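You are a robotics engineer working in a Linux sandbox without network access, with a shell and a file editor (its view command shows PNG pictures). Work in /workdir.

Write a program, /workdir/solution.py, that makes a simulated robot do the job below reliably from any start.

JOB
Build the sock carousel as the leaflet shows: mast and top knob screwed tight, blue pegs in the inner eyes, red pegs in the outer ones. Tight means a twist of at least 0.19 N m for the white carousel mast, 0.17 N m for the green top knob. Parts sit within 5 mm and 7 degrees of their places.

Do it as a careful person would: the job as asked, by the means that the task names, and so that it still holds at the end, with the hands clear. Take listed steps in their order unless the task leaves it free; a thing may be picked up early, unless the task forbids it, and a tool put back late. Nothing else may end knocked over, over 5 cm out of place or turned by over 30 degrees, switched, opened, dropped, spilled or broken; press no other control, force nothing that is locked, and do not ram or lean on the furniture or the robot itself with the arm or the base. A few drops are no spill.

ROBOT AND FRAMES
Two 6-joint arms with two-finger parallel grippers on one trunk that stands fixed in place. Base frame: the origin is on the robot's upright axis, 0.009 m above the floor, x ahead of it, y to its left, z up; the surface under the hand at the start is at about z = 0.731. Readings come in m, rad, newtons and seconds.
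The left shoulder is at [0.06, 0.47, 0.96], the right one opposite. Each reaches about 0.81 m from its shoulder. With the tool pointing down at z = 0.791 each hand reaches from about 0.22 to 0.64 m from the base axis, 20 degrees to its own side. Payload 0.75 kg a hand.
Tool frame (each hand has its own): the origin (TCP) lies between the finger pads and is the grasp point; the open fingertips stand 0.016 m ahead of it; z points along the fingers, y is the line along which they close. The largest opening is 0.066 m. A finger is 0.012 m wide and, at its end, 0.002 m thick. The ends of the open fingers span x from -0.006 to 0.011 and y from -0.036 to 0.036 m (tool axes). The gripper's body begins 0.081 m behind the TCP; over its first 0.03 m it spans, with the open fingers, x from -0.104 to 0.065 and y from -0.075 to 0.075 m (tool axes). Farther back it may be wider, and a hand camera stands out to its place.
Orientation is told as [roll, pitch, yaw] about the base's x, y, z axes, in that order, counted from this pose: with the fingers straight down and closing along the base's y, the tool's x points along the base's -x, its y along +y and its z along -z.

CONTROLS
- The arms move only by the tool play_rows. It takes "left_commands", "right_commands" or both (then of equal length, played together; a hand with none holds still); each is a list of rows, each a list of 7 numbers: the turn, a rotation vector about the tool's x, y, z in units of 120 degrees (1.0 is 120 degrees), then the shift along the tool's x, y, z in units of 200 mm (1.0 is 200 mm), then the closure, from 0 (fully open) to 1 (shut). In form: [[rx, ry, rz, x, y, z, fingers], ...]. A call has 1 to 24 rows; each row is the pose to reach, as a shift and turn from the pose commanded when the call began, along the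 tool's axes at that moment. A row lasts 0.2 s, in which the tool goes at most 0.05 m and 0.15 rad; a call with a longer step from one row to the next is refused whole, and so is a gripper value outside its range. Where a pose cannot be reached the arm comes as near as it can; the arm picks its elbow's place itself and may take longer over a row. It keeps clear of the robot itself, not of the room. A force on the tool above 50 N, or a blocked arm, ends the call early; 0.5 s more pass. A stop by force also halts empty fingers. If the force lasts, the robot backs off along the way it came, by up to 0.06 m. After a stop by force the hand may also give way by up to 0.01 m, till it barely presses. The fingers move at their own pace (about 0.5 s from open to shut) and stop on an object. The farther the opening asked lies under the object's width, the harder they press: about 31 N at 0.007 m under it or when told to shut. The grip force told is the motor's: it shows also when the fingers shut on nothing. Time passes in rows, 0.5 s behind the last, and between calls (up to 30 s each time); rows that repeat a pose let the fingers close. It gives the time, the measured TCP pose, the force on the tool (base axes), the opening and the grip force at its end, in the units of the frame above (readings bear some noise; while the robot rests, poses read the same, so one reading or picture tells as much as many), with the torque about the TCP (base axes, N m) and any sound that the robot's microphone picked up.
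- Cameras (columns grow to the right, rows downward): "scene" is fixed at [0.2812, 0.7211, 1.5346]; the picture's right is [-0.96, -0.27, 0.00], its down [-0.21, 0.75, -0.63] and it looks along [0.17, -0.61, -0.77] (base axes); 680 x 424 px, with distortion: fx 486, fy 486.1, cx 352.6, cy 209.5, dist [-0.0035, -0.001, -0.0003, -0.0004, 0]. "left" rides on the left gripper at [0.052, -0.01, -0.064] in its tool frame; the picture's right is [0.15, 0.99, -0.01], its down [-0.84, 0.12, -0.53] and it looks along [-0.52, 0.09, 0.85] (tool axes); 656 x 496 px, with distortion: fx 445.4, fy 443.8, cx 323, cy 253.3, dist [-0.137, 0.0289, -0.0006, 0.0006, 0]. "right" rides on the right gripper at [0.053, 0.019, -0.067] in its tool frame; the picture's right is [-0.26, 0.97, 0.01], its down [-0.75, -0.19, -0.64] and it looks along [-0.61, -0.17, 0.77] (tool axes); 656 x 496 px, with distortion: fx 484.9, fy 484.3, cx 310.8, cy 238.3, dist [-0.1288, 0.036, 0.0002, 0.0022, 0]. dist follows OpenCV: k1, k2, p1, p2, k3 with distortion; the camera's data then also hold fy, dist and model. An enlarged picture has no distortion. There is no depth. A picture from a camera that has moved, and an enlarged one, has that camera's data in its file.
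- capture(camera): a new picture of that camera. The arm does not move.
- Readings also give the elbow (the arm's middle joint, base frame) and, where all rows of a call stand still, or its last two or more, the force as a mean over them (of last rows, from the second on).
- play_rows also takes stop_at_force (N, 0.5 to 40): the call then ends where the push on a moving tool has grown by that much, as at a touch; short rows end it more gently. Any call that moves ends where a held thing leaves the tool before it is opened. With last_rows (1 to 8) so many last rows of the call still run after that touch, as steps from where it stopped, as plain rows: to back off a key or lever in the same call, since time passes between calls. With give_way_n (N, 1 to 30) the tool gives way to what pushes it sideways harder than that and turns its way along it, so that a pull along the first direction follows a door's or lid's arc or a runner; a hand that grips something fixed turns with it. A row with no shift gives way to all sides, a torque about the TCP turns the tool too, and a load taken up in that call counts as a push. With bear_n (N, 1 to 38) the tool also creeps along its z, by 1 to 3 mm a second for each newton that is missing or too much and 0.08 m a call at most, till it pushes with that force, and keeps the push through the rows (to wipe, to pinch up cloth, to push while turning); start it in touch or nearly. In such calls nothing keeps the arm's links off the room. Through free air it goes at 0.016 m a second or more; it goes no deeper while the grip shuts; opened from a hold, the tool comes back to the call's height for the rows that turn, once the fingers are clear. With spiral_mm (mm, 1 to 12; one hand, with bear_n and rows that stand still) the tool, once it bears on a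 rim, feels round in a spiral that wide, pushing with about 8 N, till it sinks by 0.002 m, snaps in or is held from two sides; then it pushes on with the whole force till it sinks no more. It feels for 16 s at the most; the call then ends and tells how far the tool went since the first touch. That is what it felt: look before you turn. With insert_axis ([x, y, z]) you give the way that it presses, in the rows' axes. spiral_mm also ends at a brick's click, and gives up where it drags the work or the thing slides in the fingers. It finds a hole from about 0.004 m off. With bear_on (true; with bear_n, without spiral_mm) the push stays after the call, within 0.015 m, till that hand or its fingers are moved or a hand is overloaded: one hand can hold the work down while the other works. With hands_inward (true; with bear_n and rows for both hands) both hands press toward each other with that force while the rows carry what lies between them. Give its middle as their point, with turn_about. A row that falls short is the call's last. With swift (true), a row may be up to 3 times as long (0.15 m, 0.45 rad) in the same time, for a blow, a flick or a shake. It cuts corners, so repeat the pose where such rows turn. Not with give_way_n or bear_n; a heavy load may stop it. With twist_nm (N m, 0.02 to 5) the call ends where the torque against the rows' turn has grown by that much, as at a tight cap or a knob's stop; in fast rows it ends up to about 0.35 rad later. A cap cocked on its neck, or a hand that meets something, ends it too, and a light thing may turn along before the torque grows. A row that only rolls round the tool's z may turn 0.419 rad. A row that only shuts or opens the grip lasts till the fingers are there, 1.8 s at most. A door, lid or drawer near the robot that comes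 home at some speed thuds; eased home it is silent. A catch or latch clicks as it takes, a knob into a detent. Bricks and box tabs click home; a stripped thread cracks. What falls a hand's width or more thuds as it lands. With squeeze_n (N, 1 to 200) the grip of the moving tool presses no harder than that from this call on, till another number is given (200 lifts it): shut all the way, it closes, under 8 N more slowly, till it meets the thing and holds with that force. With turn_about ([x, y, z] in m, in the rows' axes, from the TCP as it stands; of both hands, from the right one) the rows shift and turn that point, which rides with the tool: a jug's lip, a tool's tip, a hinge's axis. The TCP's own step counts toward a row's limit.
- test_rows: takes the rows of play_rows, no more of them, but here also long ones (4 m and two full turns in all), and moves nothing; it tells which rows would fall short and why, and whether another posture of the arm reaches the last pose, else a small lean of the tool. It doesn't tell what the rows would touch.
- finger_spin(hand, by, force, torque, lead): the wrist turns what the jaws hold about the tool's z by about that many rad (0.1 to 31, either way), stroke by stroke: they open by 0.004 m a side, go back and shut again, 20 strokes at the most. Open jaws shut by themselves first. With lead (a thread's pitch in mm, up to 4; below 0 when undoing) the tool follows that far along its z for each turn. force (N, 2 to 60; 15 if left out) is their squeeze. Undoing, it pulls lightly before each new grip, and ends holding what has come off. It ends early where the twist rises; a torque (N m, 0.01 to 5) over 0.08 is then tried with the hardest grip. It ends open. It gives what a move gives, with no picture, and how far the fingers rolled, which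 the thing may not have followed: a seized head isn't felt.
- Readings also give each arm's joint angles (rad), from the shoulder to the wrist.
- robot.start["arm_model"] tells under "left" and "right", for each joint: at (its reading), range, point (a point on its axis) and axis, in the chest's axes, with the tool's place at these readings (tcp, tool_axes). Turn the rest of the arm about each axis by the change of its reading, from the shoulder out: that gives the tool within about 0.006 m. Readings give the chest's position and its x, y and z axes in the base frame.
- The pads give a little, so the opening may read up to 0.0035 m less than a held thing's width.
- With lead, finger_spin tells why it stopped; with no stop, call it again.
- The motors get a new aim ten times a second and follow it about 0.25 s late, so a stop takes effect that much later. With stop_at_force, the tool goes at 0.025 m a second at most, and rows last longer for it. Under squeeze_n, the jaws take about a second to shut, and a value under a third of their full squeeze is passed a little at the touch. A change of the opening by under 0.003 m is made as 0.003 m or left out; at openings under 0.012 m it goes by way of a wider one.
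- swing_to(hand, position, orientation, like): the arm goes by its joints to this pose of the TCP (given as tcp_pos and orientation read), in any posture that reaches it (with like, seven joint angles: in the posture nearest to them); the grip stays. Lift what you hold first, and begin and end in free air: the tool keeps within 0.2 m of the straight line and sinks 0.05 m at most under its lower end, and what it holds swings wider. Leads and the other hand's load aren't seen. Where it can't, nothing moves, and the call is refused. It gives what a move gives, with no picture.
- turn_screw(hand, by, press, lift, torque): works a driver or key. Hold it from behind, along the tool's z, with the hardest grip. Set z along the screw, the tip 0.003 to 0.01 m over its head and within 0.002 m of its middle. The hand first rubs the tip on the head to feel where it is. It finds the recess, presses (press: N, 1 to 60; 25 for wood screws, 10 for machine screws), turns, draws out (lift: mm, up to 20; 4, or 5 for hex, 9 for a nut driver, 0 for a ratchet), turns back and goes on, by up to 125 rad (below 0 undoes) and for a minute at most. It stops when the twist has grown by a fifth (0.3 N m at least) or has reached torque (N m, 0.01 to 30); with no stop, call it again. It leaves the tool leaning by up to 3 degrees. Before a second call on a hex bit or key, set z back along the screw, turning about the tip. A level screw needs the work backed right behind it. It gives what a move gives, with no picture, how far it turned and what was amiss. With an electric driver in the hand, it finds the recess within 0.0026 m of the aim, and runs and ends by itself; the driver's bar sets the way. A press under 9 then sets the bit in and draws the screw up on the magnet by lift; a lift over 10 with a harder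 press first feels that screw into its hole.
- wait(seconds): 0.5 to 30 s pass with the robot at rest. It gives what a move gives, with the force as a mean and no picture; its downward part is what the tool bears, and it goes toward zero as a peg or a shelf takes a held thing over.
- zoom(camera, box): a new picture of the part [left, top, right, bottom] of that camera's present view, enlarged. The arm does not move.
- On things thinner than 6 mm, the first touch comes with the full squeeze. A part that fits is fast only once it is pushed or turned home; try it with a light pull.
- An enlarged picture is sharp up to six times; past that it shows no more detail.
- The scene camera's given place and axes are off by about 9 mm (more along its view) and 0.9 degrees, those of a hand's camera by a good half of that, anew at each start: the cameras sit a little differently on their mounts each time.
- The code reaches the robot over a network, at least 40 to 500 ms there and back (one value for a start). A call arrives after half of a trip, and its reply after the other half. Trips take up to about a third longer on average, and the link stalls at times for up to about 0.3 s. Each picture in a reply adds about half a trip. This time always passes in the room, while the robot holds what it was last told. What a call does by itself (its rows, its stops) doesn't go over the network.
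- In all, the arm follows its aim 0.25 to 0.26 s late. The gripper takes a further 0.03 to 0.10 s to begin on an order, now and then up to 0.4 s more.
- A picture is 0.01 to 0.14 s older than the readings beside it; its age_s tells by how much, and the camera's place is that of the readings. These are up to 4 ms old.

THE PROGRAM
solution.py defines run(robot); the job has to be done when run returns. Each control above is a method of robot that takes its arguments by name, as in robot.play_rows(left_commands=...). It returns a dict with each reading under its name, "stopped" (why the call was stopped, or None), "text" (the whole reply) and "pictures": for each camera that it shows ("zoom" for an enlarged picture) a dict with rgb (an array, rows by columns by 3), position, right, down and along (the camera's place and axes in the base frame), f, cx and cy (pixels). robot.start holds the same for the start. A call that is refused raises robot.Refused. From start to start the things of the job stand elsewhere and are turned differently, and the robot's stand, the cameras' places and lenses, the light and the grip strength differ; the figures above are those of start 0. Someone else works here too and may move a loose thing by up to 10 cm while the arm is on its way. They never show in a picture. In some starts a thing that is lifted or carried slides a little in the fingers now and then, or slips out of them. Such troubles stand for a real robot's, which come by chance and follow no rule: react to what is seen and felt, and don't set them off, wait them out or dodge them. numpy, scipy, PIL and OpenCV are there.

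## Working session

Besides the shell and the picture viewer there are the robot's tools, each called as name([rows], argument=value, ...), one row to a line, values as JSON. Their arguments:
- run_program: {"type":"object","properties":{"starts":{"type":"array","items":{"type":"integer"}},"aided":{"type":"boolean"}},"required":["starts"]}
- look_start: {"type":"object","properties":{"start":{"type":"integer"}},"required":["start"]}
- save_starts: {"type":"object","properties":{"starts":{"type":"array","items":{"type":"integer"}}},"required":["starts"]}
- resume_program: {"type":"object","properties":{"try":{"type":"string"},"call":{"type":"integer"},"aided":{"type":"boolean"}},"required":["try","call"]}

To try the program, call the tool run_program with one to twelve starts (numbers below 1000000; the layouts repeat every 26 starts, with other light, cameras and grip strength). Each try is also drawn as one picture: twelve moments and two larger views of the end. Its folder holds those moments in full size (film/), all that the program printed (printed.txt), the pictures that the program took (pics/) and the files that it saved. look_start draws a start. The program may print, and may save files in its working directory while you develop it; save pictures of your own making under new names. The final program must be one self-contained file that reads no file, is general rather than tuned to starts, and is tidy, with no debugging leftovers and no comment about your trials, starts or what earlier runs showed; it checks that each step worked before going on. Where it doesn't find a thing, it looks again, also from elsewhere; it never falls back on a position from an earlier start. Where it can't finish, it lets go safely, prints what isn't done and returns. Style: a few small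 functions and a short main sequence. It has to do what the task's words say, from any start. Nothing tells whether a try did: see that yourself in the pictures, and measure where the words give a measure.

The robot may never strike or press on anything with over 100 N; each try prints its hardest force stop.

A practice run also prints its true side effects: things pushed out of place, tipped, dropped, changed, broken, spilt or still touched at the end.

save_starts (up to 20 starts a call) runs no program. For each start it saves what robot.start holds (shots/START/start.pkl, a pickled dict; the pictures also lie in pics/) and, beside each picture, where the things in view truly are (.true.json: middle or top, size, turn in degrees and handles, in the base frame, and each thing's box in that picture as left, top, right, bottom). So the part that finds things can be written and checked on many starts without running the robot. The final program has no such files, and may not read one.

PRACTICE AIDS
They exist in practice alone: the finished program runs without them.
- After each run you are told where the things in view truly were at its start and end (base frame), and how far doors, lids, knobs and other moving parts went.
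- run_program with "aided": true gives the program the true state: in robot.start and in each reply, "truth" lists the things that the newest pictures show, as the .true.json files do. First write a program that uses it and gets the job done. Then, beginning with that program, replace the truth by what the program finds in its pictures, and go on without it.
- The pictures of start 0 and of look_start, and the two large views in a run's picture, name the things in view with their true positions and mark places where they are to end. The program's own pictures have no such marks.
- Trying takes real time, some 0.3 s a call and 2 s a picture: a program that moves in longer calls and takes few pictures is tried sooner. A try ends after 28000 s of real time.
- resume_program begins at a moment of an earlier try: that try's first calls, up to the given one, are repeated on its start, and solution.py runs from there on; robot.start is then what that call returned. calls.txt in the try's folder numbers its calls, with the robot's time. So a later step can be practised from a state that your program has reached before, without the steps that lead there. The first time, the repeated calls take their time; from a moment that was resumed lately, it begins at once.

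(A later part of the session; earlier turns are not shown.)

```bash
cd /workdir && cat src/50_* src/55_* src/60_*
```

```text
# ---------------------------------------------------------------- one hand

OPEN = 66 * MM
SAG = np.array([0, 2.2, 1.55, 0, 0, 0]) / 1000
STIFFNESS = np.array([43, 265, 227, 78, 37, 10])
FRICTION = np.array([2.4, 5.5, 3.4, 1.5, 2.3, 3.5]) / 1000


def eased(count):
    return 0.5 - 0.5 * np.cos(np.pi * np.arange(1, count + 1) / count)


class Hand:
    """An arm with its gripper and camera. Poses and joint angles are the true ones unless called otherwise."""

    def __init__(self, robot, side, last_reply):
        self.robot, self.side, self.reply = robot, side, last_reply
        data = robot.start["pictures"][side]
        axes = Rotation.from_matrix(np.c_[data["right"], data["down"], data["along"]]).as_matrix()
        self.mount = self.told_mount = inv(self.told_pose()) @ frame(axes, data["position"])
        self.offsets, self.trim, self.colour_cast = np.zeros(6), np.zeros(6), np.array([0, -0.05])
        self.aim, self.goal, self.opening = self.told_pose(), self.joints, OPEN
        self.load, self.hold, self.width = None, None, None

    def read(self, name):
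        return np.array(self.reply[f"{self.side}_{name}"])

    def told_pose(self):
        return frame(Rotation.from_euler("xyz", self.read("orientation")).as_matrix() @ DOWN, self.read("tcp_pos"))

    def motor_joints(self):
        return inverse(self.side, self.told_pose())

    @property
    def joints(self):
        return self.motor_joints() + self.offsets

    @property
    def tool(self):
        return forward(self.side, self.joints)

    @property
    def gap(self):
        return float(self.read("finger_gap"))

    def holds(self):
        return bool(self.load) and self.gap > self.width - 7 * MM

    def command(self, q, step):
        """The pose to ask for so that the soft joints, moving by that step, come to these angles."""
        fore = 4.54 * np.sin(q[1] + q[2])
        load = np.array([0, 7.84 * np.sin(q[1]) + 1.41 * np.cos(q[1]) + fore, fore, 0, 0, 0])
        way = np.clip(step / (0.05 * abs(step[:5]).max() + 1e-6), -1, 1)
        return forward(self.side, q - self.offsets + self.trim - SAG * load + way * (FRICTION + 0.0008 * abs(load)))

    def play(self, aims, **options):
        """Plays rows to these commanded poses; returns whether it got to the end."""
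        rows = []
        for begin, end in zip([self.aim, *aims], aims):
            step = inv(begin) @ end
            rolls = norm(step[:3, 3]) + norm(step[:2, 2]) < 1e-7
            count = 1 + int(max(norm(step[:3, 3]) / 0.048, norm(rotvec(step)) / (0.41 if rolls else 0.147)))
            rows.extend(blend(begin, end, np.arange(1, count + 1) / count))
        for first in range(0, len(rows), 24):
            steps = inv(self.aim) @ rows[first:first + 24]
            numbers = np.c_[rotvec(steps) / (120 * DEG), steps[:, :3, 3] / 0.2, [1 - self.opening / OPEN] * len(steps)]
            self.reply.update(self.robot.play_rows(**{self.side + "_commands": numbers.tolist()}, **options))
            self.aim = self.aim @ steps[-1]
            if self.reply["stopped"]:
                self.aim, self.goal = self.told_pose(), self.joints
                return False
        return True

    def anchor(self):
        """Rows only give steps: this makes the commanded pose known again."""
        axes = self.aim[:3, :3] @ DOWN
        orientation = np.array([np.arctan2(axes[2, 1], axes[2, 2]), -np.arcsin(np.clip(axes[2, 0], -1, 1)), heading(axes[:, 0])])
        self.reply.update(self.robot.swing_to(hand=self.side, position=self.aim[:3, 3].tolist(), orientation=orientation.tolist()))

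    def follow(self, path, **options):
        aims = [self.command(q, step) for q, step in zip(path, np.diff([self.goal, *path], axis=0))]
        self.goal = path[-1]
        return self.play(aims, **options)

    def travel(self, path):
        """Moves along a path of the joints at an even speed."""
        poses = forward(self.side, path)
        steps = inv(poses[:-1]) @ poses[1:]
        rows = np.cumsum([0, *np.maximum(norm(steps[:, :3, 3], axis=1) / 0.03, norm(rotvec(steps), axis=1) / 0.095)])
        times = rows[-1] * eased(3 + int(rows[-1]))
        return self.follow(np.column_stack([np.interp(times, rows, angles) for angles in path.T]))

    def slide(self, pose, pace=12 * MM):
        """Moves straight, by about that much a row."""
        begin = forward(self.side, self.goal)
        step = inv(begin) @ pose
        count = 2 + int((norm(step[:3, 3]) + 0.2 * norm(rotvec(step))) / pace)
        path = inverse(self.side, blend(begin, pose, eased(count)))
        if joint_room(path[-1]) < -0.12 or abs(np.diff([self.goal, *path], axis=0)).max() > 1:
            raise Failed("a pose is out of reach")
        return self.follow(path)

    def settle(self, pose, tolerance, point):
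        """Each move ends a little off at random: repeats it until that point of the tool is near enough."""
        for patience in np.arange(8) * 0.25 * MM:
            if norm((apply(self.tool, point) - apply(pose, point)) * [1, 1, 0.6]) < tolerance + patience:
                return True
            self.goal = self.joints
            self.follow([inverse(self.side, pose)])
        return False

    def press(self, force, way=-Z, pose=None):
        """Pushes with about that force from where the tool stands, or through the pose; with 0 the arm rests without strain."""
        before, self.goal = [self.joints] * 2 if pose is None else inverse(self.side, shift([-MM * way, 0 * way]) @ pose)
        frames = np.array([shift(SHOULDER[self.side]), *chain(self.side, self.goal)])
        torques = np.cross(apply(frames[6], PAD * Z) - frames[:6, :3, 3], force * way)
        self.trim = np.einsum("ni,nij,nj->n", torques, frames[:6, :3, :3], JOINT_AXES) / STIFFNESS
        return self.play([self.command(self.goal, self.goal - before)] * 2)

    def grip(self, opening, **options):
        self.opening = np.clip(opening, 0, OPEN)
        self.play([self.aim], **options)

    def capture(self):
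        if self.load:
            self.load.pose = self.tool @ self.hold
        return Picture(self, self.robot.capture(camera=self.side)["pictures"][self.side])


# ---------------------------------------------------------------- the bench, and moving about over it

class Bench:
    """The hands, and what is known of the table and the things on it."""

    def __init__(self, robot):
        last_reply = dict(robot.start)
        self.hands = [Hand(robot, side, last_reply) for side in SHOULDER]
        self.errors = (Failed, robot.Refused)
        self.height, self.table = 0.75, np.ones(GRID)
        self.fixtures, self.loose, self.built = [Body(TRUNK, "black", np.eye(4))], [], []
        self.trays, self.tray_regions = [], {}
        self.not_home, self.setbacks = {}, 0

    @property
    def foot(self):
        return self.built[0]

    def bodies(self, *but):
        loads = [hand.load for hand in self.hands if hand.load]
        return [body for body in self.fixtures + self.trays + self.loose + self.built + loads if body not in but]

    def in_view(self, *but):
        return self.bodies(*but) + [body for hand in self.hands if hand.load for body in fingers(hand.tool, hand.gap)]

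    def other(self, hand):
        return self.hands[hand is self.hands[0]]

    def nearest_hand(self, point):
        return min(self.hands, key=lambda hand: norm(point - SHOULDER[hand.side]))

    def within_table(self, points):
        return look_up(self.table, cells_of(points[..., :2] - CORNER))


def of_kind(bodies, step):
    return [body for body in bodies if (body.shape, body.colour) == (step.shape, step.colour)]


def hand_balls(hand, q, gap, with_load):
    """Centres and radii of balls that cover the fingers, the gripper, its cameras, the forearm and the load."""
    balls = [(0, y, -92, 27) for y in (-54, -27, 0, 27, 54)] + [(55, hand.mount[1, 3] / MM, -75, 23)]
    balls += [(-80, 0, -130, 42), (-40, 0, -112, 28), (0, 0, -130, 40), (0, 0, -170, 40)]
    for sign, z in itertools.product((1, -1), (15.2, 11, 5, -3, -14, -28, -45, -62)):
        sections = finger(sign, gap / MM).sections / MM
        length, radius, x, y = (np.interp(z, sections[:, 0], column) for column in sections.T[2:])
        balls += [(x + k * (length - radius), y, z, radius) for k in (-1, 0, 1)]
    if hand.load and with_load:
        outside = hand.load.at(hand.hold).to_world(hand.load.shape.edges[:, 0]) / MM
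        balls += [(*point, 3) for point in outside[::len(outside) // 30]]
    balls, frames = np.array(balls) * MM, chain(hand.side, q)
    forearm = apply(frames[2], np.outer(np.arange(6), -0.05 * Z))
    return np.concatenate([apply(frames[5], balls[:, :3]), forearm], -2), np.r_[balls[:, 3], [0.04] * 6]


def room_at(bench, hand, points, ignored=(), planning=False):
    """How far the points are from everything but this hand and its load. Plans leave out an idle other hand."""
    room = np.minimum(points[..., 2] - bench.height + MM, 0.07)
    for body in bench.bodies(hand.load, *ignored):
        local = body.to_local(points.reshape(-1, 3)).reshape(points.shape)
        near = np.maximum(body.shape.low - local, local - body.shape.high).max(-1) < room
        room[near] = np.minimum(room[near], body.shape.distance(local[near]) * body.scale)
    other = bench.other(hand)
    if other.load or not planning:
        centres, radii = hand_balls(other, other.goal, other.gap, with_load=False)
        room = np.minimum(room, (cdist(points.reshape(-1, 3), centres) - radii).min(1).reshape(room.shape))
    return room


def clearance(bench, hand, q, gap, ignored=(), planning=False):
    centres, radii = hand_balls(hand, q, gap, with_load=not planning)
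    return room_at(bench, hand, centres, ignored, planning) - radii


def effort(bench, hand, poses, gap, ignored=()):
    """How awkward each series of tool poses is; infinite where it is out of reach or in collision."""
    q = inverse(hand.side, poses)
    able = (joint_room(q).min(-1) > 0.03) & (abs(np.diff(q, axis=-2)).max((-1, -2), initial=0) < 0.9)
    q, costs = q[able], np.full(able.shape, np.inf)
    if able.any():
        room = clearance(bench, hand, q, gap, ignored, planning=True).min(-2)
        strain = 1.5 * ramp(q[..., 2], 1.1, 0.45) ** 2 + ramp(q[..., 4], 0.7, 0.2) + abs(q) @ [0, 0, 0, 0.15, 0, 0.05]
        crowding = 0.1 * np.sum(ramp(room, 8 * MM, 0) ** 2, -1) + ramp(joint_room(q).min(-1), 0.15, 0)
        costs[able] = np.where(room.min(-1) > -0.5 * MM, strain.mean(-1) + crowding, np.inf)
    return costs + random.uniform(0, 0.3 * min(bench.setbacks, 3), costs.shape)


def route(bench, hand, goal):
    """A path of the joints that keeps clear of things, and keeps a load over the table."""
    shares = np.linspace(0, 1, 36)
    straight = hand.goal + np.outer(shares, goal - hand.goal)
    detours, trials = np.sin(np.pi * np.outer(shares, [1, 2, 3])) / [1, 2, 3], np.zeros((1, 3, 6))
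    for spread in np.geomspace(0.3, 0.08, 8):
        paths = straight + detours @ trials
        room, tool = clearance(bench, hand, paths, max(hand.gap, hand.opening)).min(-1), forward(hand.side, paths)[..., :3, 3]
        wanted = np.minimum(*[room[0, k] + 0.25 * norm(tool - tool[0, k], axis=-1) for k in (0, -1)]).clip(None, 25 * MM)
        lack = np.maximum(wanted - room, 0) / (10 * MM) + 50 * np.maximum(min(0, joint_room(straight).min()) - joint_room(paths), 0)
        faults = np.sum(lack ** 2 + (0.1 * ramp(bench.within_table(tool), 0.04, 0) if hand.load else 0), 1)
        best = np.argmin(faults + norm(trials, axis=(1, 2)))
        if faults[best] < 0.7:
            break
        trials = trials[best] + np.r_[0 * trials[:1], random.normal(0, spread, (40, 3, 6)) * [0.6, 1, 1, 0.5, 1, 0.2]]
    if room[best].min() < min(0, room[0, 0], room[0, -1]) - 3 * MM:
        raise Failed("there is no clear way for the arm")
    return paths[best]


def go(bench, hand, goal):
    if abs(goal - hand.goal).max() > 1e-3:
        if not hand.travel(route(bench, hand, goal)):
            raise Failed(f"the {hand.side} arm was stopped: {hand.reply['stopped']}")
        hand.anchor()


def park(bench, hand):
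    go(bench, hand, PARKED * MIRROR[hand.side])


def go_to(bench, hand, pose):
    if not bench.other(hand).load:
        park(bench, bench.other(hand))
    go(bench, hand, inverse(hand.side, pose))


# ---------------------------------------------------------------- taking stock

def survey(bench):
    """Pictures of the whole table by both hands; after a setback they are taken from other places."""
    pictures = []
    for hand in bench.hands:
        park(bench, bench.other(hand))
        if not hand.load:
            hand.opening = OPEN
        for q in SURVEY * MIRROR[hand.side] + random.normal(0, 0.04 * min(bench.setbacks, 2), SURVEY.shape):
            if joint_room(q) > 0 and clearance(bench, hand, q, OPEN).min() > 20 * MM:
                go(bench, hand, q)
                pictures.append(hand.capture())
    return pictures


def look_around(bench, hand, point, count, slant=35 * DEG):
    """Close pictures of a point from so many sides, at about that angle from above."""
    yaw, tilt, roll = np.array(combinations(range(0, 360, 20), range(5, 90, 20), range(0, 360, 45))) * DEG
    ahead = apply(hand.mount, np.array([0, -0.04, 0.22]))
    poses = shift(point) @ turn(Z, yaw) @ turn(Y, tilt) @ frame(DOWN) @ turn(Z, roll) @ shift(-ahead)
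    sights, chosen = unit(apply(poses, hand.mount[:3, 3]) - point), []
    costs = effort(bench, hand, shift(np.r_[np.eye(3), -np.eye(3)] * 15 * MM) @ poses[:, None], OPEN)
    costs += 5 * ramp(abs(angle_between(sights, Z) - slant), 10 * DEG, 45 * DEG)
    on_the_way = point + np.linspace(0.03 * sights, 0.2 * sights, 18)
    costs += 5 * ramp(room_at(bench, hand, on_the_way, planning=True).min(0), 8 * MM, 0)
    while len(chosen) < count and costs.min() < np.inf:
        chosen.append(costs.argmin())
        costs += 5 * ramp(angle_between(sights, sights[chosen[-1]]), 1.3 * slant, 0)
    hand.opening, pictures = OPEN, []
    while chosen:
        chosen.sort(key=lambda k: norm(inverse(hand.side, poses[k]) - hand.goal))
        go_to(bench, hand, poses[chosen.pop(0)])
        pictures.append(hand.capture())
    return pictures


def shows_well(bench, picture, body, point):
    return picture.shows(point, border=25) and outline(body, picture, bench.bodies() + picture.covers)[1].sum() > 30


def find_foot(bench, pictures, scale, scale_slack):
    model = Body(FOOT, "green", np.eye(4), scale)
    for poses in itertools.islice(guesses(model, pictures, np.arange(0.72, 0.81, VOXEL), bench.table > 0, bench.fixtures), 3):
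        foot, slack = model.at(poses[0]), (0, 0, 0, 0.02, 0.02, 0.02, scale_slack)
        fit([foot], pictures, reach=10 * MM, slack=slack)
        if fit([foot], pictures, slack=slack).share > 0.4:
            return foot
    raise Failed("the foot is not to be found")


def get_bearings(bench):
    """Calibrates the arms and finds the table, the leaflet, the trays, the foot and the parts."""
    pictures = survey(bench)
    leaflet = find_leaflet(calibrate(bench.hands, pictures))
    for hand, sheet in itertools.product(bench.hands, leaflet):
        white_balance(hand, pictures, sheet)
    bench.fixtures[1:] = leaflet
    foot = find_foot(bench, pictures, 1.0, 0.1)
    bench.built, bench.height = [foot], foot.point()[2]
    bench.table = find_table(plan_view(pictures, bench.height + 4 * MM), foot)
    find_parts(bench, pictures)
    peg_side = np.sign(sum(part.core[1] - foot.core[1] for part in bench.loose if part.shape is PEG))
    for shape, side in ((PEG_TRAY, peg_side), (ARM_TRAY, -peg_side)):
        bench.tray_regions[shape] = (bench.table > 9 * MM) & (side * (CELLS[..., 1] - foot.core[1]) > 0.08)
    find_trays(bench, pictures)


def find_trays(bench, pictures):
    view = plan_view(pictures, bench.height + 4 * MM)
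    bench.trays = [find_tray(view, region, shape, bench.foot) for shape, region in bench.tray_regions.items()]


def search_heights(bench):
    return np.arange(bench.height, max(bench.height + 0.15, *(part.core[2] + 0.06 for part in bench.built)), VOXEL)


def find_parts(bench, pictures):
    bench.loose = []
    for step in STEPS:
        count = COUNT[step.shape] - len(of_kind(bench.bodies(), step))
        if count:
            model = Body(step.shape, step.colour, np.eye(4), bench.foot.scale)
            bench.loose += find(model, count, pictures, search_heights(bench), bench.table > 0, bench.bodies())


def take_stock(bench):
    """Finds the carousel, how it is turned, and the loose parts anew."""
    pictures = survey(bench)
    displace(bench.built, shift(find_foot(bench, pictures, bench.foot.scale, 0).point() - bench.foot.point()))
    spins, scores = about(bench.foot.point(), turn(Z, np.arange(0, 360, 3) * DEG)), 0
    for part, p in itertools.product(bench.built, pictures):
        points = apply(spins, part.to_world(part.shape.inside))
        scores += np.sum(p.likeness(part.colour, sample(p.rgb, p.project(points))) * p.shows(points), 1)
    displace(bench.built, spins[scores.argmax()])
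    fit(bench.built, pictures, reach=8 * MM, slack=CAROUSEL_SLACK)
    for part in list(bench.not_home):
        if fit([part.at(part.pose)], pictures, bench.bodies(part), 8 * MM).share < 0.3:
            bench.built.remove(part)
            del bench.not_home[part]
    find_trays(bench, pictures)
    find_parts(bench, pictures)


def inspect(bench, part):
    """Makes sure from close by how a part lies."""
    pictures = look_around(bench, bench.nearest_hand(part.core), part.core, 5)
    near = (bench.table > 0) & (norm(CELLS - part.core[:2], axis=2) < 0.09 + part.core[2] - bench.height)
    found = find(part, 1, pictures, search_heights(bench), near, bench.bodies(part))
    if not found:
        raise Failed("a part is not where it seemed to be")
    part.pose, part.share = found[0].pose, 1.0


CAROUSEL_SLACK = (0, 0, 0.1, 0.01, 0.01, 0.002, 0)


def slack_of(part):
    return 0.07, 0.07, 0.7 if part.shape is PEG else 0.1, 0.005, 0.005, 0.002, 0


def locate(bench, part, pictures, pivot=None):
    """Measures a loose or held part anew."""
    part.share = best_fit([part], pictures, bench.in_view(), slack_of(part), part.core if pivot is None else pivot)
    if part.share < 0.4:
        raise Failed("a part is not where it was")


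def locate_carousel(bench, part, pictures):
    """Measures the carousel anew; returns that part of it as it sits within its play."""
    best_fit(bench.built, pictures, bench.in_view(), CAROUSEL_SLACK, bench.foot.point())
    seen = part.at(part.pose)
    if best_fit([seen], pictures, bench.in_view(part), (0.003, 0.015, 0.03, 0.002, 0.002, 0.001, 0), part.point()) < 0.4:
        raise Failed("the carousel is not where it was")
    return seen
```

```bash
cd /workdir && cat src/65_* src/90_*
```

```text
# ---------------------------------------------------------------- planning how a part gets to its seat

Seat = namedtuple("Seat", "base pose")
Move = namedtuple("Move", "cost hand body pose width")
NO_MOVE = Move(np.inf, None, None, None, None)
LIFT, STAND_OFF, HOVER, PLAY = 90 * MM, 60 * MM, 25 * MM, 12 * MM
HAND_OVER = 12


def cheapest(moves):
    return min(moves, key=lambda move: move.cost, default=NO_MOVE)


def spun_like(pose, model, keyed):
    """The pose; unless it is keyed, turned about its axis to come nearest to the model."""
    apart = pose[:3, :3].T @ model[:3, :3]
    return pose if keyed else pose @ turn(Z, np.arctan2(apart[1, 0] - apart[0, 1], apart[0, 0] + apart[1, 1]))


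def sits_in(part, pose, rise=0.0):
    """Whether the part has that pose, or stands about the rise over it."""
    apart = inv(pose) @ part.place(SYMMETRY[part.shape])
    apart = apart[norm(rotvec(apart), axis=1).argmin()]
    miss = apply(apart, part.shape.core) - part.shape.core
    askew = norm(rotvec(apart)) if part.shape is ARM else angle_between(apart[:3, 2], Z)
    return norm(miss[:2]) < 4 * MM and -5 * MM < miss[2] < 3.5 * MM + 1.5 * rise and askew < (7 + rise / MM) * DEG


def resting_pose(seat, step, part):
    """The pose nearest to its present one in which the part rests in the seat."""
    poses = seat.base.place(seat.pose @ shift(step.rise * Z) @ SYMMETRY[part.shape])
    return spun_like(poses[np.argmax(poses[:, :3, 2] @ part.axis)], part.pose, keyed=part.shape is ARM)


def entry(seat, step, part):
    """The seat's mouth or, once the part has sunk past it, the point under it at the part's height."""
    mouth = seat.base.place(seat.pose @ shift((step.rise + step.depth) * Z))[:3, 3]
    return np.r_[mouth[:2], min(mouth[2], part.core[2])]


def free_seats(bench, step):
    return [Seat(base, pose) for base in bench.built if base.shape is step.base for pose in step.seats
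            if not any(sits_in(part, base.place(pose), step.rise) for part in of_kind(bench.built, step))]


def grip_poses(part, grip):
    return part.place(SYMMETRY[part.shape] @ grip.pose) @ shift(-PAD)


def plan_take(bench, hand, part, grip, lift=LIFT):
    poses, width = grip_poses(part, grip), grip.width * part.scale
    way = [poses @ shift(-STAND_OFF * k * Z) for k in (1, 0.4, 0)] + [shift(lift * k * Z) @ poses for k in (0.4, 1)]
    costs = effort(bench, hand, np.stack(way, -3), min(width + PLAY, OPEN)) + 3 * abs(poses[:, 2, 1]) + grip.cost
    return Move(costs.min(), hand, part, poses[costs.argmin()], width)


def seated_poses(bench, step, seat):
    """The poses that a part may have when it is let go. The hub is to face the hand that puts in the arms."""
    if step.shape is not HUB:
        return seat.base.place(seat.pose @ shift(step.rise * Z) @ SYMMETRY[step.shape])
    arms = [part.core for part in bench.loose if part.shape is ARM] or [seat.base.core]
    facing = heading(seat.base.point() - SHOULDER[bench.nearest_hand(np.mean(arms, 0)).side]) - seat.base.yaw
    return seat.base.place(seat.pose @ turn(Z, facing + sum(combinations(range(0, 360, 90), (-20, 0, 20))) * DEG))


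def plan_put(bench, hand, step, hold, width):
    moves = []
    for seat in free_seats(bench, step):
        poses = seated_poses(bench, step, seat) @ inv(hold)
        way = [shift(height * Z) @ poses for height in (step.depth + HOVER + 10 * MM, step.depth / 2, 0)]
        costs = effort(bench, hand, np.stack(way + [poses @ shift(-STAND_OFF * 0.7 * Z)], -3), min(width + PLAY * 0.7, OPEN))
        costs += 1.5 * ramp(bench.within_table(seat.base.place(seat.pose)[:3, 3]), 0.03, 0)
        moves.append(Move(costs.min(), hand, seat, poses[costs.argmin()], width))
    return cheapest(moves)


def cost_of_putting(bench, hand, step, part, grip):
    hold = inv(grip_poses(part, grip)[0]) @ part.pose
    return min(plan_put(bench, hand, step, hold, grip.width * part.scale).cost, HAND_OVER)


def plan_transfer(bench, step):
    """The best way to take one of the step's parts such that it can also be put on."""
    best = NO_MOVE
    for grip, hand in itertools.product(sorted(GRIPS[step.shape], key=lambda grip: grip.cost), bench.hands):
        take = cheapest(plan_take(bench, hand, part, grip) for part in of_kind(bench.loose, step) if grip.cost < best.cost)
        if take.cost < best.cost:
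            best = cheapest([best, take._replace(cost=take.cost + cost_of_putting(bench, hand, step, take.body, grip))])
    return best


def plan_hand_over(bench, giver, step):
    """Where the giver is to hold its load, and how the other hand is to take it there."""
    taker, part, before = bench.other(giver), giver.load, (giver.goal, giver.load.pose)
    places = random.uniform([0.25, -0.2, bench.height + 0.12], [0.55, 0.2, bench.height + 0.38], (4000, 3))
    poses = frame(Rotation.from_quat(random.normal(size=(4000, 4))).as_matrix(), places)
    costs = effort(bench, giver, np.stack([poses, poses @ shift(-STAND_OFF * Z)], 1), OPEN)
    costs += 9 * ramp(room_at(bench, giver, apply(poses @ giver.hold, part.shape.around[:30]), planning=True).min(1), 0.04, 0.02)
    costs += 3 * ramp(bench.within_table(places), 0.1, 0) + random.uniform(0, 1, len(poses))
    ways = [grip._replace(cost=grip.cost + cost_of_putting(bench, taker, step, part, grip)) for grip in GRIPS[part.shape]]
    best, offer = NO_MOVE, None
    for k in costs.argsort()[:min(40, np.sum(costs < 5))]:
        giver.goal, part.pose = inverse(giver.side, poses[k]), poses[k] @ giver.hold
        take = cheapest(plan_take(bench, taker, part, grip, lift=0) for grip in ways if grip.cost < best.cost)
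        if take.cost < best.cost:
            best, offer = take, poses[k]
    giver.goal, part.pose = before
    if offer is None:
        raise Failed("the part cannot be brought to a seat")
    return offer, best


def best_spin(bench, plan):
    """The angle by which to turn the carousel first, if that makes the planned move much easier."""
    costs = {0: plan().cost}
    if costs[0] > 3.5 and any(part.shape is ARM for part in bench.built):
        for angle in np.array([-135, -90, -45, 45, 90, 135, 180]) * DEG:
            spin = about(bench.foot.point(), turn(Z, angle))
            costs[angle] = 0.8 + 0.1 * abs(angle) + 0.1 * plan_spin(bench, angle).cost
            displace(bench.built, spin)
            costs[angle] += plan().cost
            displace(bench.built, inv(spin))
    return min(costs, key=costs.get)


def arc(bench, angle, count):
    return about(bench.foot.point(), turn(Z, angle * np.r_[0, eased(count)]))


def plan_lead(bench, parts, ways, motions):
    """The best of these ways to grip one of these parts of the carousel and lead it through the motions."""
    moves, motions = [], np.r_[motions, shift(40 * MM * Z) @ motions[-1:]]
    for hand, part, grip in itertools.product([hand for hand in bench.hands if not hand.load], parts, ways):
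        poses, width = grip_poses(part, grip), grip.width * part.scale
        costs = effort(bench, hand, np.stack([poses @ shift(-STAND_OFF * Z), poses], 1), width + PLAY) + grip.cost
        costs += effort(bench, hand, motions @ poses[:, None], width + PLAY, bench.built)
        moves.append(Move(costs.min(), hand, part, poses[costs.argmin()], width))
    return cheapest(moves)


def plan_spin(bench, angle):
    return plan_lead(bench, [part for part in bench.built if part.shape is ARM], SPIN_GRIPS, arc(bench, angle, 9))


def free_floor(bench, *but):
    """For each cell, how far it is from the table's edge and from all that stands there."""
    points, taken = np.dstack([CELLS, np.full(GRID, bench.height)]), bench.table < 0
    for body in bench.bodies(*but):
        taken |= np.minimum(body.distance(points), body.distance(points + 8 * MM * Z)) < 0
    return VOXEL * ndimage.distance_transform_edt(~taken)


def plan_put_down(bench, hand):
    """The tool's pose with its load at rest on a free spot of the table."""
    part, room = hand.load, free_floor(bench, hand.load)
    rests = turn(Z, random.uniform(0, 7, 5000)) @ random.choice(list(tippings(part)), 5000)
    lowest = apply(rests, part.shape.edges[::20, 0] * part.scale)[..., 2].min(1)
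    cells = random.choice(np.argwhere(room > 0.035), 5000)
    poses = shift(np.c_[CORNER + VOXEL * cells, bench.height - lowest]) @ rests @ inv(hand.hold)
    costs = effort(bench, hand, np.stack([shift(LIFT * Z) @ poses, poses, poses @ shift(-STAND_OFF * Z)], 1), OPEN)
    costs += 3 * ramp(look_up(room, cells), 0.1, 0.035) + 5 * abs(poses[:, 1, 3]) - 3 * rests[:, 2, 2] ** 99
    if costs.min() == np.inf:
        raise Failed("there is no place to put the part down")
    return poses[costs.argmin()]


def best_stand(bench):
    """Where the foot can be slid to so that one hand stands upright over it and the other reaches it too."""
    foot, points = bench.foot, np.dstack([CELLS, np.full(GRID, bench.height)])
    room = free_floor(bench, *bench.built) - FOOT.high[0] * foot.scale
    on_the_way = look_up(room, cells_of(np.linspace(foot.point()[:2], CELLS, 12) - CORNER))
    near, far = np.sort([norm(CELLS - shoulder[:2], axis=2) for shoulder in SHOULDER.values()], 0)
    costs = (np.maximum(near - 0.49, 0) / 0.04) ** 2 + (np.maximum(far - 0.57, 0) / 0.07) ** 2 + norm(points - foot.point(), axis=2)
    costs += 2 * ramp(room, 25 * MM, 5 * MM) ** 2 + 100 * (on_the_way.min(0) < np.minimum(on_the_way[0] - VOXEL, 8 * MM))
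    return points[np.unravel_index(costs.argmin(), GRID)], look_up(costs, cells_of(foot.point()[:2] - CORNER)) - costs.min()


# ---------------------------------------------------------------- the job

def is_done(bench, step):
    return len(of_kind(bench.built, step)) == COUNT[step.shape] and not of_kind(bench.not_home, step)


def fetch(bench, step):
    """Picks up a part for this step; returns the hand that holds it."""
    if step.shape is MAST:
        bring_foot_in_reach(bench)
    for part in of_kind(bench.loose, step):
        if part.share < (0.45 if part.upright else 1):
            inspect(bench, part)
    move = turn_to_suit(bench, lambda: plan_transfer(bench, step))
    pick_up(bench, move)
    return move.hand


def advance(bench, step):
    """Does the next piece of the step."""
    if bench.not_home:
        (part, seat), = bench.not_home.items()
        (press_home if part.shape is PEG else screw_home)(bench, part, seat)
        part.pose = spun_like(seat.base.place(seat.pose), part.pose, keyed=False)
        bench.not_home.clear()
    elif not note_seated(bench, step):
        holder = next((hand for hand in bench.hands if hand.load), None) or fetch(bench, step)
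        put_on(bench, choose_seat(bench, holder, step), step)


def free_hands(bench, keep_load):
    for hand in bench.hands:
        if hand.holds():
            if not keep_load:
                put_down(bench, hand)
        elif hand.load or clearance(bench, hand, hand.joints, hand.gap).min() < 15 * MM:
            let_go(hand)


def persist(bench, action, *arguments):
    """Does it; after a setback it frees the hands, looks at everything again and tries anew."""
    for bench.setbacks in range(6):
        try:
            if bench.setbacks and bench.built:
                free_hands(bench, keep_load=bench.setbacks % 2 == 1)
                take_stock(bench)
            return action(bench, *arguments)
        except bench.errors as error:
            reason = error
            print(f"Setback: {reason}")
    raise Failed(reason)


def raise_hands(bench):
    for hand in bench.hands:
        hand.travel(np.linspace(hand.goal, hand.goal - [0, 0.25, 0, 0, 0, 0], 9))


def run(robot):
    bench = Bench(robot)
    try:
        raise_hands(bench)
        persist(bench, get_bearings)
        for step in STEPS:
            while not is_done(bench, step):
                persist(bench, advance, step)
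    except bench.errors as error:
        print(f"Giving up: {error}. Not done: {', '.join(step.name for step in STEPS if not is_done(bench, step))}.")
        with contextlib.suppress(*bench.errors):
            free_hands(bench, keep_load=False)
    for hand in bench.hands:
        with contextlib.suppress(*bench.errors):
            park(bench, hand)
```

```bash
cd /workdir && cat src/70_*
```

```text
# ---------------------------------------------------------------- handling the parts

def approach(bench, move):
    """Brings the open fingers round the body, which is measured anew on the way."""
    if move.cost == np.inf:
        raise Failed("no hand can get at the part")
    hand, body, planned = move.hand, move.body, move.body.pose
    hand.opening = min(move.width + PLAY, OPEN)
    go_to(bench, hand, move.pose @ shift(-STAND_OFF * Z))
    for back in (25 * MM, 0):
        (locate_carousel if body in bench.built else locate)(bench, body, [hand.capture()])
        goal = spun_like(body.pose, planned, keyed=body.shape in (HUB, ARM)) @ inv(planned) @ move.pose
        if not back:
            hand.settle(goal @ shift(-24 * MM * Z), 0.6 * MM + 0.1 * (hand.opening - move.width), PAD)
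        hand.slide(goal @ shift(-back * Z))
    if not hand.settle(goal, 1.2 * MM, PAD):
        raise Failed("something is in the fingers' way")


def shut_on(hand, width, squeeze=200):
    hand.grip(0, squeeze_n=squeeze)
    if not -6 * MM < hand.gap - width < 3 * MM:
        raise Failed("the fingers did not close on the part")


def let_go(hand):
    """Opens the fingers a little and draws them back."""
    hand.press(0)
    hand.grip(hand.gap + PLAY)
    hand.load = None
    hand.slide(hand.tool @ shift(-STAND_OFF * 0.7 * Z))


def check_load(bench, hand):
    """Measures how the part lies in the fingers; returns the picture."""
    if not hand.holds():
        raise Failed("the part slipped out of the fingers")
    picture = hand.capture()
    locate(bench, hand.load, [picture], apply(hand.tool, PAD))
    hand.hold = inv(hand.tool) @ hand.load.pose
    return picture


def watch_load(bench, hand, point):
    """Pictures by the other hand, shifted so that both hands agree on where the part is gripped."""
    pictures = look_around(bench, bench.other(hand), point, 2, 55 * DEG)
    check_load(bench, hand)
    locate(bench, hand.load, pictures, apply(hand.tool, PAD))
    mismatch = shift(apply(hand.tool, PAD) - apply(hand.load.pose @ inv(hand.hold), PAD))
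    for picture in pictures:
        picture.camera = mismatch @ picture.camera
        displace(picture.covers, mismatch)
    displace([hand.load], mismatch)
    hand.hold = inv(hand.tool) @ hand.load.pose
    return pictures


def measure_seat(bench, move, step):
    """Measures the held part and the seat in the same pictures; returns the seat as seen."""
    hand, seat = move.hand, move.body
    pictures = [check_load(bench, hand)]
    point = entry(seat, step, hand.load)
    if not shows_well(bench, pictures[0], seat.base, point):
        pictures = watch_load(bench, hand, point)
    return seat._replace(base=locate_carousel(bench, seat.base, pictures))


def has_entered(bench, move, step):
    """In doubt a part is drawn back, but not a peg: the eye grips it, and it would pull the carousel over."""
    try:
        seat, part = measure_seat(bench, move, step), move.hand.load
    except Failed:
        return step.shape is PEG
    aside, left = norm(part.to_local(entry(seat, step, part))[:2]), (part.pose - resting_pose(seat, step, part))[2, 3]
    return aside < (8 if step.shape is PEG else 3.5) * MM and left < max(3.5 * MM, 0.45 * step.depth)


def take(bench, move):
    hand = move.hand
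    approach(bench, move)
    hold = inv(hand.tool) @ move.body.pose
    shut_on(hand, move.width)
    hand.load, hand.hold, hand.width = move.body, hold, move.width


def pick_up(bench, move):
    take(bench, move)
    bench.loose.remove(move.body)
    move.hand.slide(shift(LIFT * Z) @ move.hand.tool)
    check_load(bench, move.hand)


def hand_over(bench, giver, step):
    offer, move = plan_hand_over(bench, giver, step)
    go_to(bench, giver, offer)
    giver.load.pose = offer @ giver.hold
    take(bench, move)
    let_go(giver)
    check_load(bench, move.hand)


def lower(hand, goal):
    """Goes down to the goal in short steps for as long as nothing stops it; returns the height left."""
    left = hand.tool[2, 3] - goal[2, 3]
    while left > 0.8 * MM:
        hand.slide(shift(max(left - 11 * MM, -1.5 * MM) * Z) @ goal, 6 * MM)
        before, left = left, hand.tool[2, 3] - goal[2, 3]
        if before - left < 0.8 * MM:
            break
    return left


def line_up(bench, move, step, nudge):
    """Holds the part just over its seat; returns the tool's pose with the part in it."""
    hand, part = move.hand, move.hand.load
    for tolerance in (3, 3, 3.5, 4, 5, 6):
        goal = shift(nudge) @ resting_pose(measure_seat(bench, move, step), step, part) @ inv(hand.hold)
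        above, tip = shift((step.depth * part.scale + 4 * MM) * Z) @ goal, hand.hold[:3, 3]
        miss = apply(above, tip) - apply(hand.tool, tip)
        if norm(miss) < tolerance * MM and norm(rotvec(inv(above) @ hand.tool)) < tolerance * DEG:
            hand.settle(above, 0.7 * MM, tip)
            return goal
        if norm(miss[:2]) > 6 * MM:
            hand.slide(shift(max(-miss[2], 0) * Z) @ above)
        hand.slide(above)
        hand.settle(above, 1.2 * MM, tip)
    raise Failed("the part would not line up with its seat")


def look_back(bench, hand, part, seat):
    """Measures a part that has just been let go, and the carousel; returns the pose of the seat as seen."""
    pictures = [hand.capture()]
    if not all(shows_well(bench, pictures[0], body, part.core) for body in (part, seat.base)):
        pictures = look_around(bench, hand, part.core, 2, 55 * DEG)
    base = locate_carousel(bench, seat.base, pictures)
    trials = [part.at(shift(height * MM * Z) @ part.pose) for height in (0, 6, 12, -6, -12)]
    part.pose = max(trials, key=lambda trial: fit([trial], pictures, bench.in_view(part), slack=slack_of(part)).share).pose
    locate(bench, part, pictures)
    return base.place(seat.pose)


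def choose_seat(bench, hand, step):
    """The move that puts the hand's load on; where there is none, the other hand takes the load over."""
    for _ in range(3):
        move = turn_to_suit(bench, lambda: plan_put(bench, hand, step, hand.hold, hand.width))
        if move.cost < np.inf:
            return move
        hand_over(bench, hand, step)
        hand = bench.other(hand)
    raise Failed("no seat is within reach")


def put_on(bench, move, step):
    hand, part, depth = move.hand, move.hand.load, step.depth * bench.foot.scale
    go_to(bench, hand, shift((depth + HOVER) * Z) @ move.pose)
    for nudge in np.array([0 * X, 0 * X, X, -X, Y, -Y]) * 1.8 * MM:
        goal = line_up(bench, move, step, apply(turn(Z, heading(move.pose[:3, 1]) + np.pi / 2), nudge))
        lower(hand, goal)
        if has_entered(bench, move, step):
            break
        hand.slide(shift((depth + 8 * MM) * Z) @ goal)
    else:
        raise Failed("the part would not go in")
    part.pose = resting_pose(move.body, step, part)
    bench.loose.append(part)
    let_go(hand)
    look_back(bench, hand, part, move.body)
    if not note_seated(bench, step):
        raise Failed("the part did not stay in its seat")


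def note_seated(bench, step):
    """Counts a part that sits in one of the step's seats as built in; returns whether there is one."""
    for part, seat in itertools.product(of_kind(bench.loose, step), free_seats(bench, step)):
        if sits_in(part, seat.base.place(seat.pose), step.rise):
            if part.shape is not PEG:
                part.pose = resting_pose(seat, step, part)
            if step.rise:
                bench.not_home[part] = seat
            bench.loose.remove(part)
            bench.built.append(part)
            return True
    return False


def put_down(bench, hand):
    pose = plan_put_down(bench, hand)
    go_to(bench, hand, shift(LIFT * Z) @ pose)
    lower(hand, pose)
    hand.load.pose = hand.tool @ hand.hold
    bench.loose.append(hand.load)
    let_go(hand)


def spin_carousel(bench, angle):
    move = plan_spin(bench, angle)
    hand = move.hand
    approach(bench, move)
    hand.grip(move.width + 3 * MM)
    spins = arc(bench, angle, 4 + int(abs(angle) / 0.07))
    arrived = hand.follow(inverse(hand.side, spins @ hand.tool))
    displace(bench.built, spins[-1])
    let_go(hand)
    locate_carousel(bench, move.body, [hand.capture()])
    if not arrived:
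        raise Failed("the carousel would not turn")


def turn_to_suit(bench, plan):
    """Turns the carousel where that helps the move much; returns the move."""
    angle = best_spin(bench, plan)
    if angle:
        spin_carousel(bench, angle)
    return plan()


def bring_foot_in_reach(bench):
    stand, gain = best_stand(bench)
    if gain < 0.6:
        return
    move = plan_lead(bench, [bench.foot], DRAG_GRIPS, shift(np.outer([0, 0.5, 1], stand - bench.foot.point())))
    if move.cost == np.inf:
        return
    hand = move.hand
    approach(bench, move)
    shut_on(hand, move.width)
    begin, way = hand.tool, (stand - bench.foot.point()) * [1, 1, 0]
    for goal in inverse(hand.side, shift(np.outer(np.r_[eased(3 + int(norm(way) / 0.015)), 1, 1], way)) @ begin):
        hand.follow(np.linspace(hand.goal, goal, 4)[1:])
        most = np.array([0.2, 0.03, 0.03, 0.08, 0.1, 0.05])
        hand.trim = np.clip(hand.trim + 0.6 * (goal - hand.joints), -most, most)
    displace(bench.built, shift((hand.tool - begin)[:3, 3] * [1, 1, 0]))
    let_go(hand)
    locate_carousel(bench, bench.foot, [hand.capture()])


# ---------------------------------------------------------------- screwing and pressing home

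SCREW_GRIPS = {MAST: (133, 34 * MM), KNOB: (12, 29 * MM)}
PITCH, STROKE, TIGHT = 1.25 * MM, 5.4, 0.36
ROLL, DROOP = np.eye(6)[5], 7 * DEG


def screw_pose(hand, part, roll):
    centre = part.point(z=SCREW_GRIPS[part.shape][0]) + PAD * Z
    return shift(centre) @ turn(Z, heading(centre - SHOULDER[hand.side])) @ frame(DOWN) @ turn(Z, roll)


def regrip(bench, hand, part, roll, squeeze):
    """Rolls the open hand back, centres it on the part and grips again."""
    width = SCREW_GRIPS[part.shape][1] * part.scale
    hand.press(0)
    hand.grip(width + PLAY)
    hand.follow([hand.goal + ROLL * share * (roll - hand.goal[5]) for share in np.linspace(0, 1, 4)])
    hand.anchor()
    hand.settle(screw_pose(hand, locate_carousel(bench, part, [hand.capture()]), roll), 0.8 * MM, PAD * Z)
    hand.press(0)
    shut_on(hand, width, squeeze)


def run_down(hand):
    """One light stroke; returns whether the part still ran freely."""
    hand.press(11)
    return hand.follow(hand.goal + np.outer(np.linspace(0, STROKE, 41)[1:], ROLL), twist_nm=0.12)


def pull_tight(hand):
    """Bears down, so that the foot does not turn along, and twists in small steps; returns whether it got tight."""
    hand.press(24)
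    for q in hand.goal + np.outer(np.arange(1, 50) * 0.015, ROLL):
        hand.follow([q] * 3)
        if hand.read("ft_torque")[2] > TIGHT:
            return True
    return False


def screw_home(bench, part, seat):
    bring_foot_in_reach(bench)
    hand = bench.nearest_hand(bench.foot.point())
    approach(bench, Move(0, hand, part, screw_pose(hand, part, -STROKE / 2), SCREW_GRIPS[part.shape][1] * part.scale))
    for _ in range(16):
        regrip(bench, hand, part, -STROKE / 2, 16)
        ran_freely = run_down(hand)
        left = (part.pose - seat.base.place(seat.pose))[2, 3]
        displace([part], shift(-min(left, PITCH * (hand.joints[5] + STROKE / 2) / (2 * np.pi)) * Z))
        if not ran_freely:
            break
    regrip(bench, hand, part, -0.5, 200)
    is_tight = pull_tight(hand)
    let_go(hand)
    hand.slide(shift(30 * MM * Z) @ hand.tool)
    if not is_tight or not sits_in(locate_carousel(bench, part, [hand.capture()]), seat.base.place(seat.pose)):
        raise Failed("the part did not screw down tight")


def push_along(hand, pose, way, most):
    """Pushes along a line through the pose; whenever the tool stops sinking it pushes harder, up to that force."""
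    force = 3
    while force <= most and norm(hand.read("force")) < 43:
        left = (pose - hand.tool)[:3, 3] @ way
        if left < -16 * MM or not hand.press(force, way, shift(-left * way) @ pose):
            break
        force += 3 * (left - (pose - hand.tool)[:3, 3] @ way < 1.5 * MM)
    hand.press(0)


def press_home(bench, peg, seat):
    """The eye grips the peg and its arm droops under the push, so the hand tilts along with it."""
    droop = lambda: about(seat.base.point(z=8), turn(seat.base.pose[:3, 1], np.array([0, DROOP])))
    for most in (27, 33, 36):
        move = turn_to_suit(bench, lambda: plan_lead(bench, [peg], PRESS_GRIPS, droop() @ shift(-15 * MM * Z)))
        approach(bench, move)
        hand = move.hand
        home = spun_like(seat.base.place(seat.pose), peg.pose, keyed=False)
        level = home @ inv(peg.pose) @ hand.tool
        shut_on(hand, move.width)
        push_along(hand, droop()[1] @ level, -(droop()[1] @ home)[:3, 2], most)
        hand.slide(level)
        peg.pose = home
        let_go(hand)
        if sits_in(peg, look_back(bench, hand, peg, seat)):
            return
    raise Failed("the peg would not go home")
```

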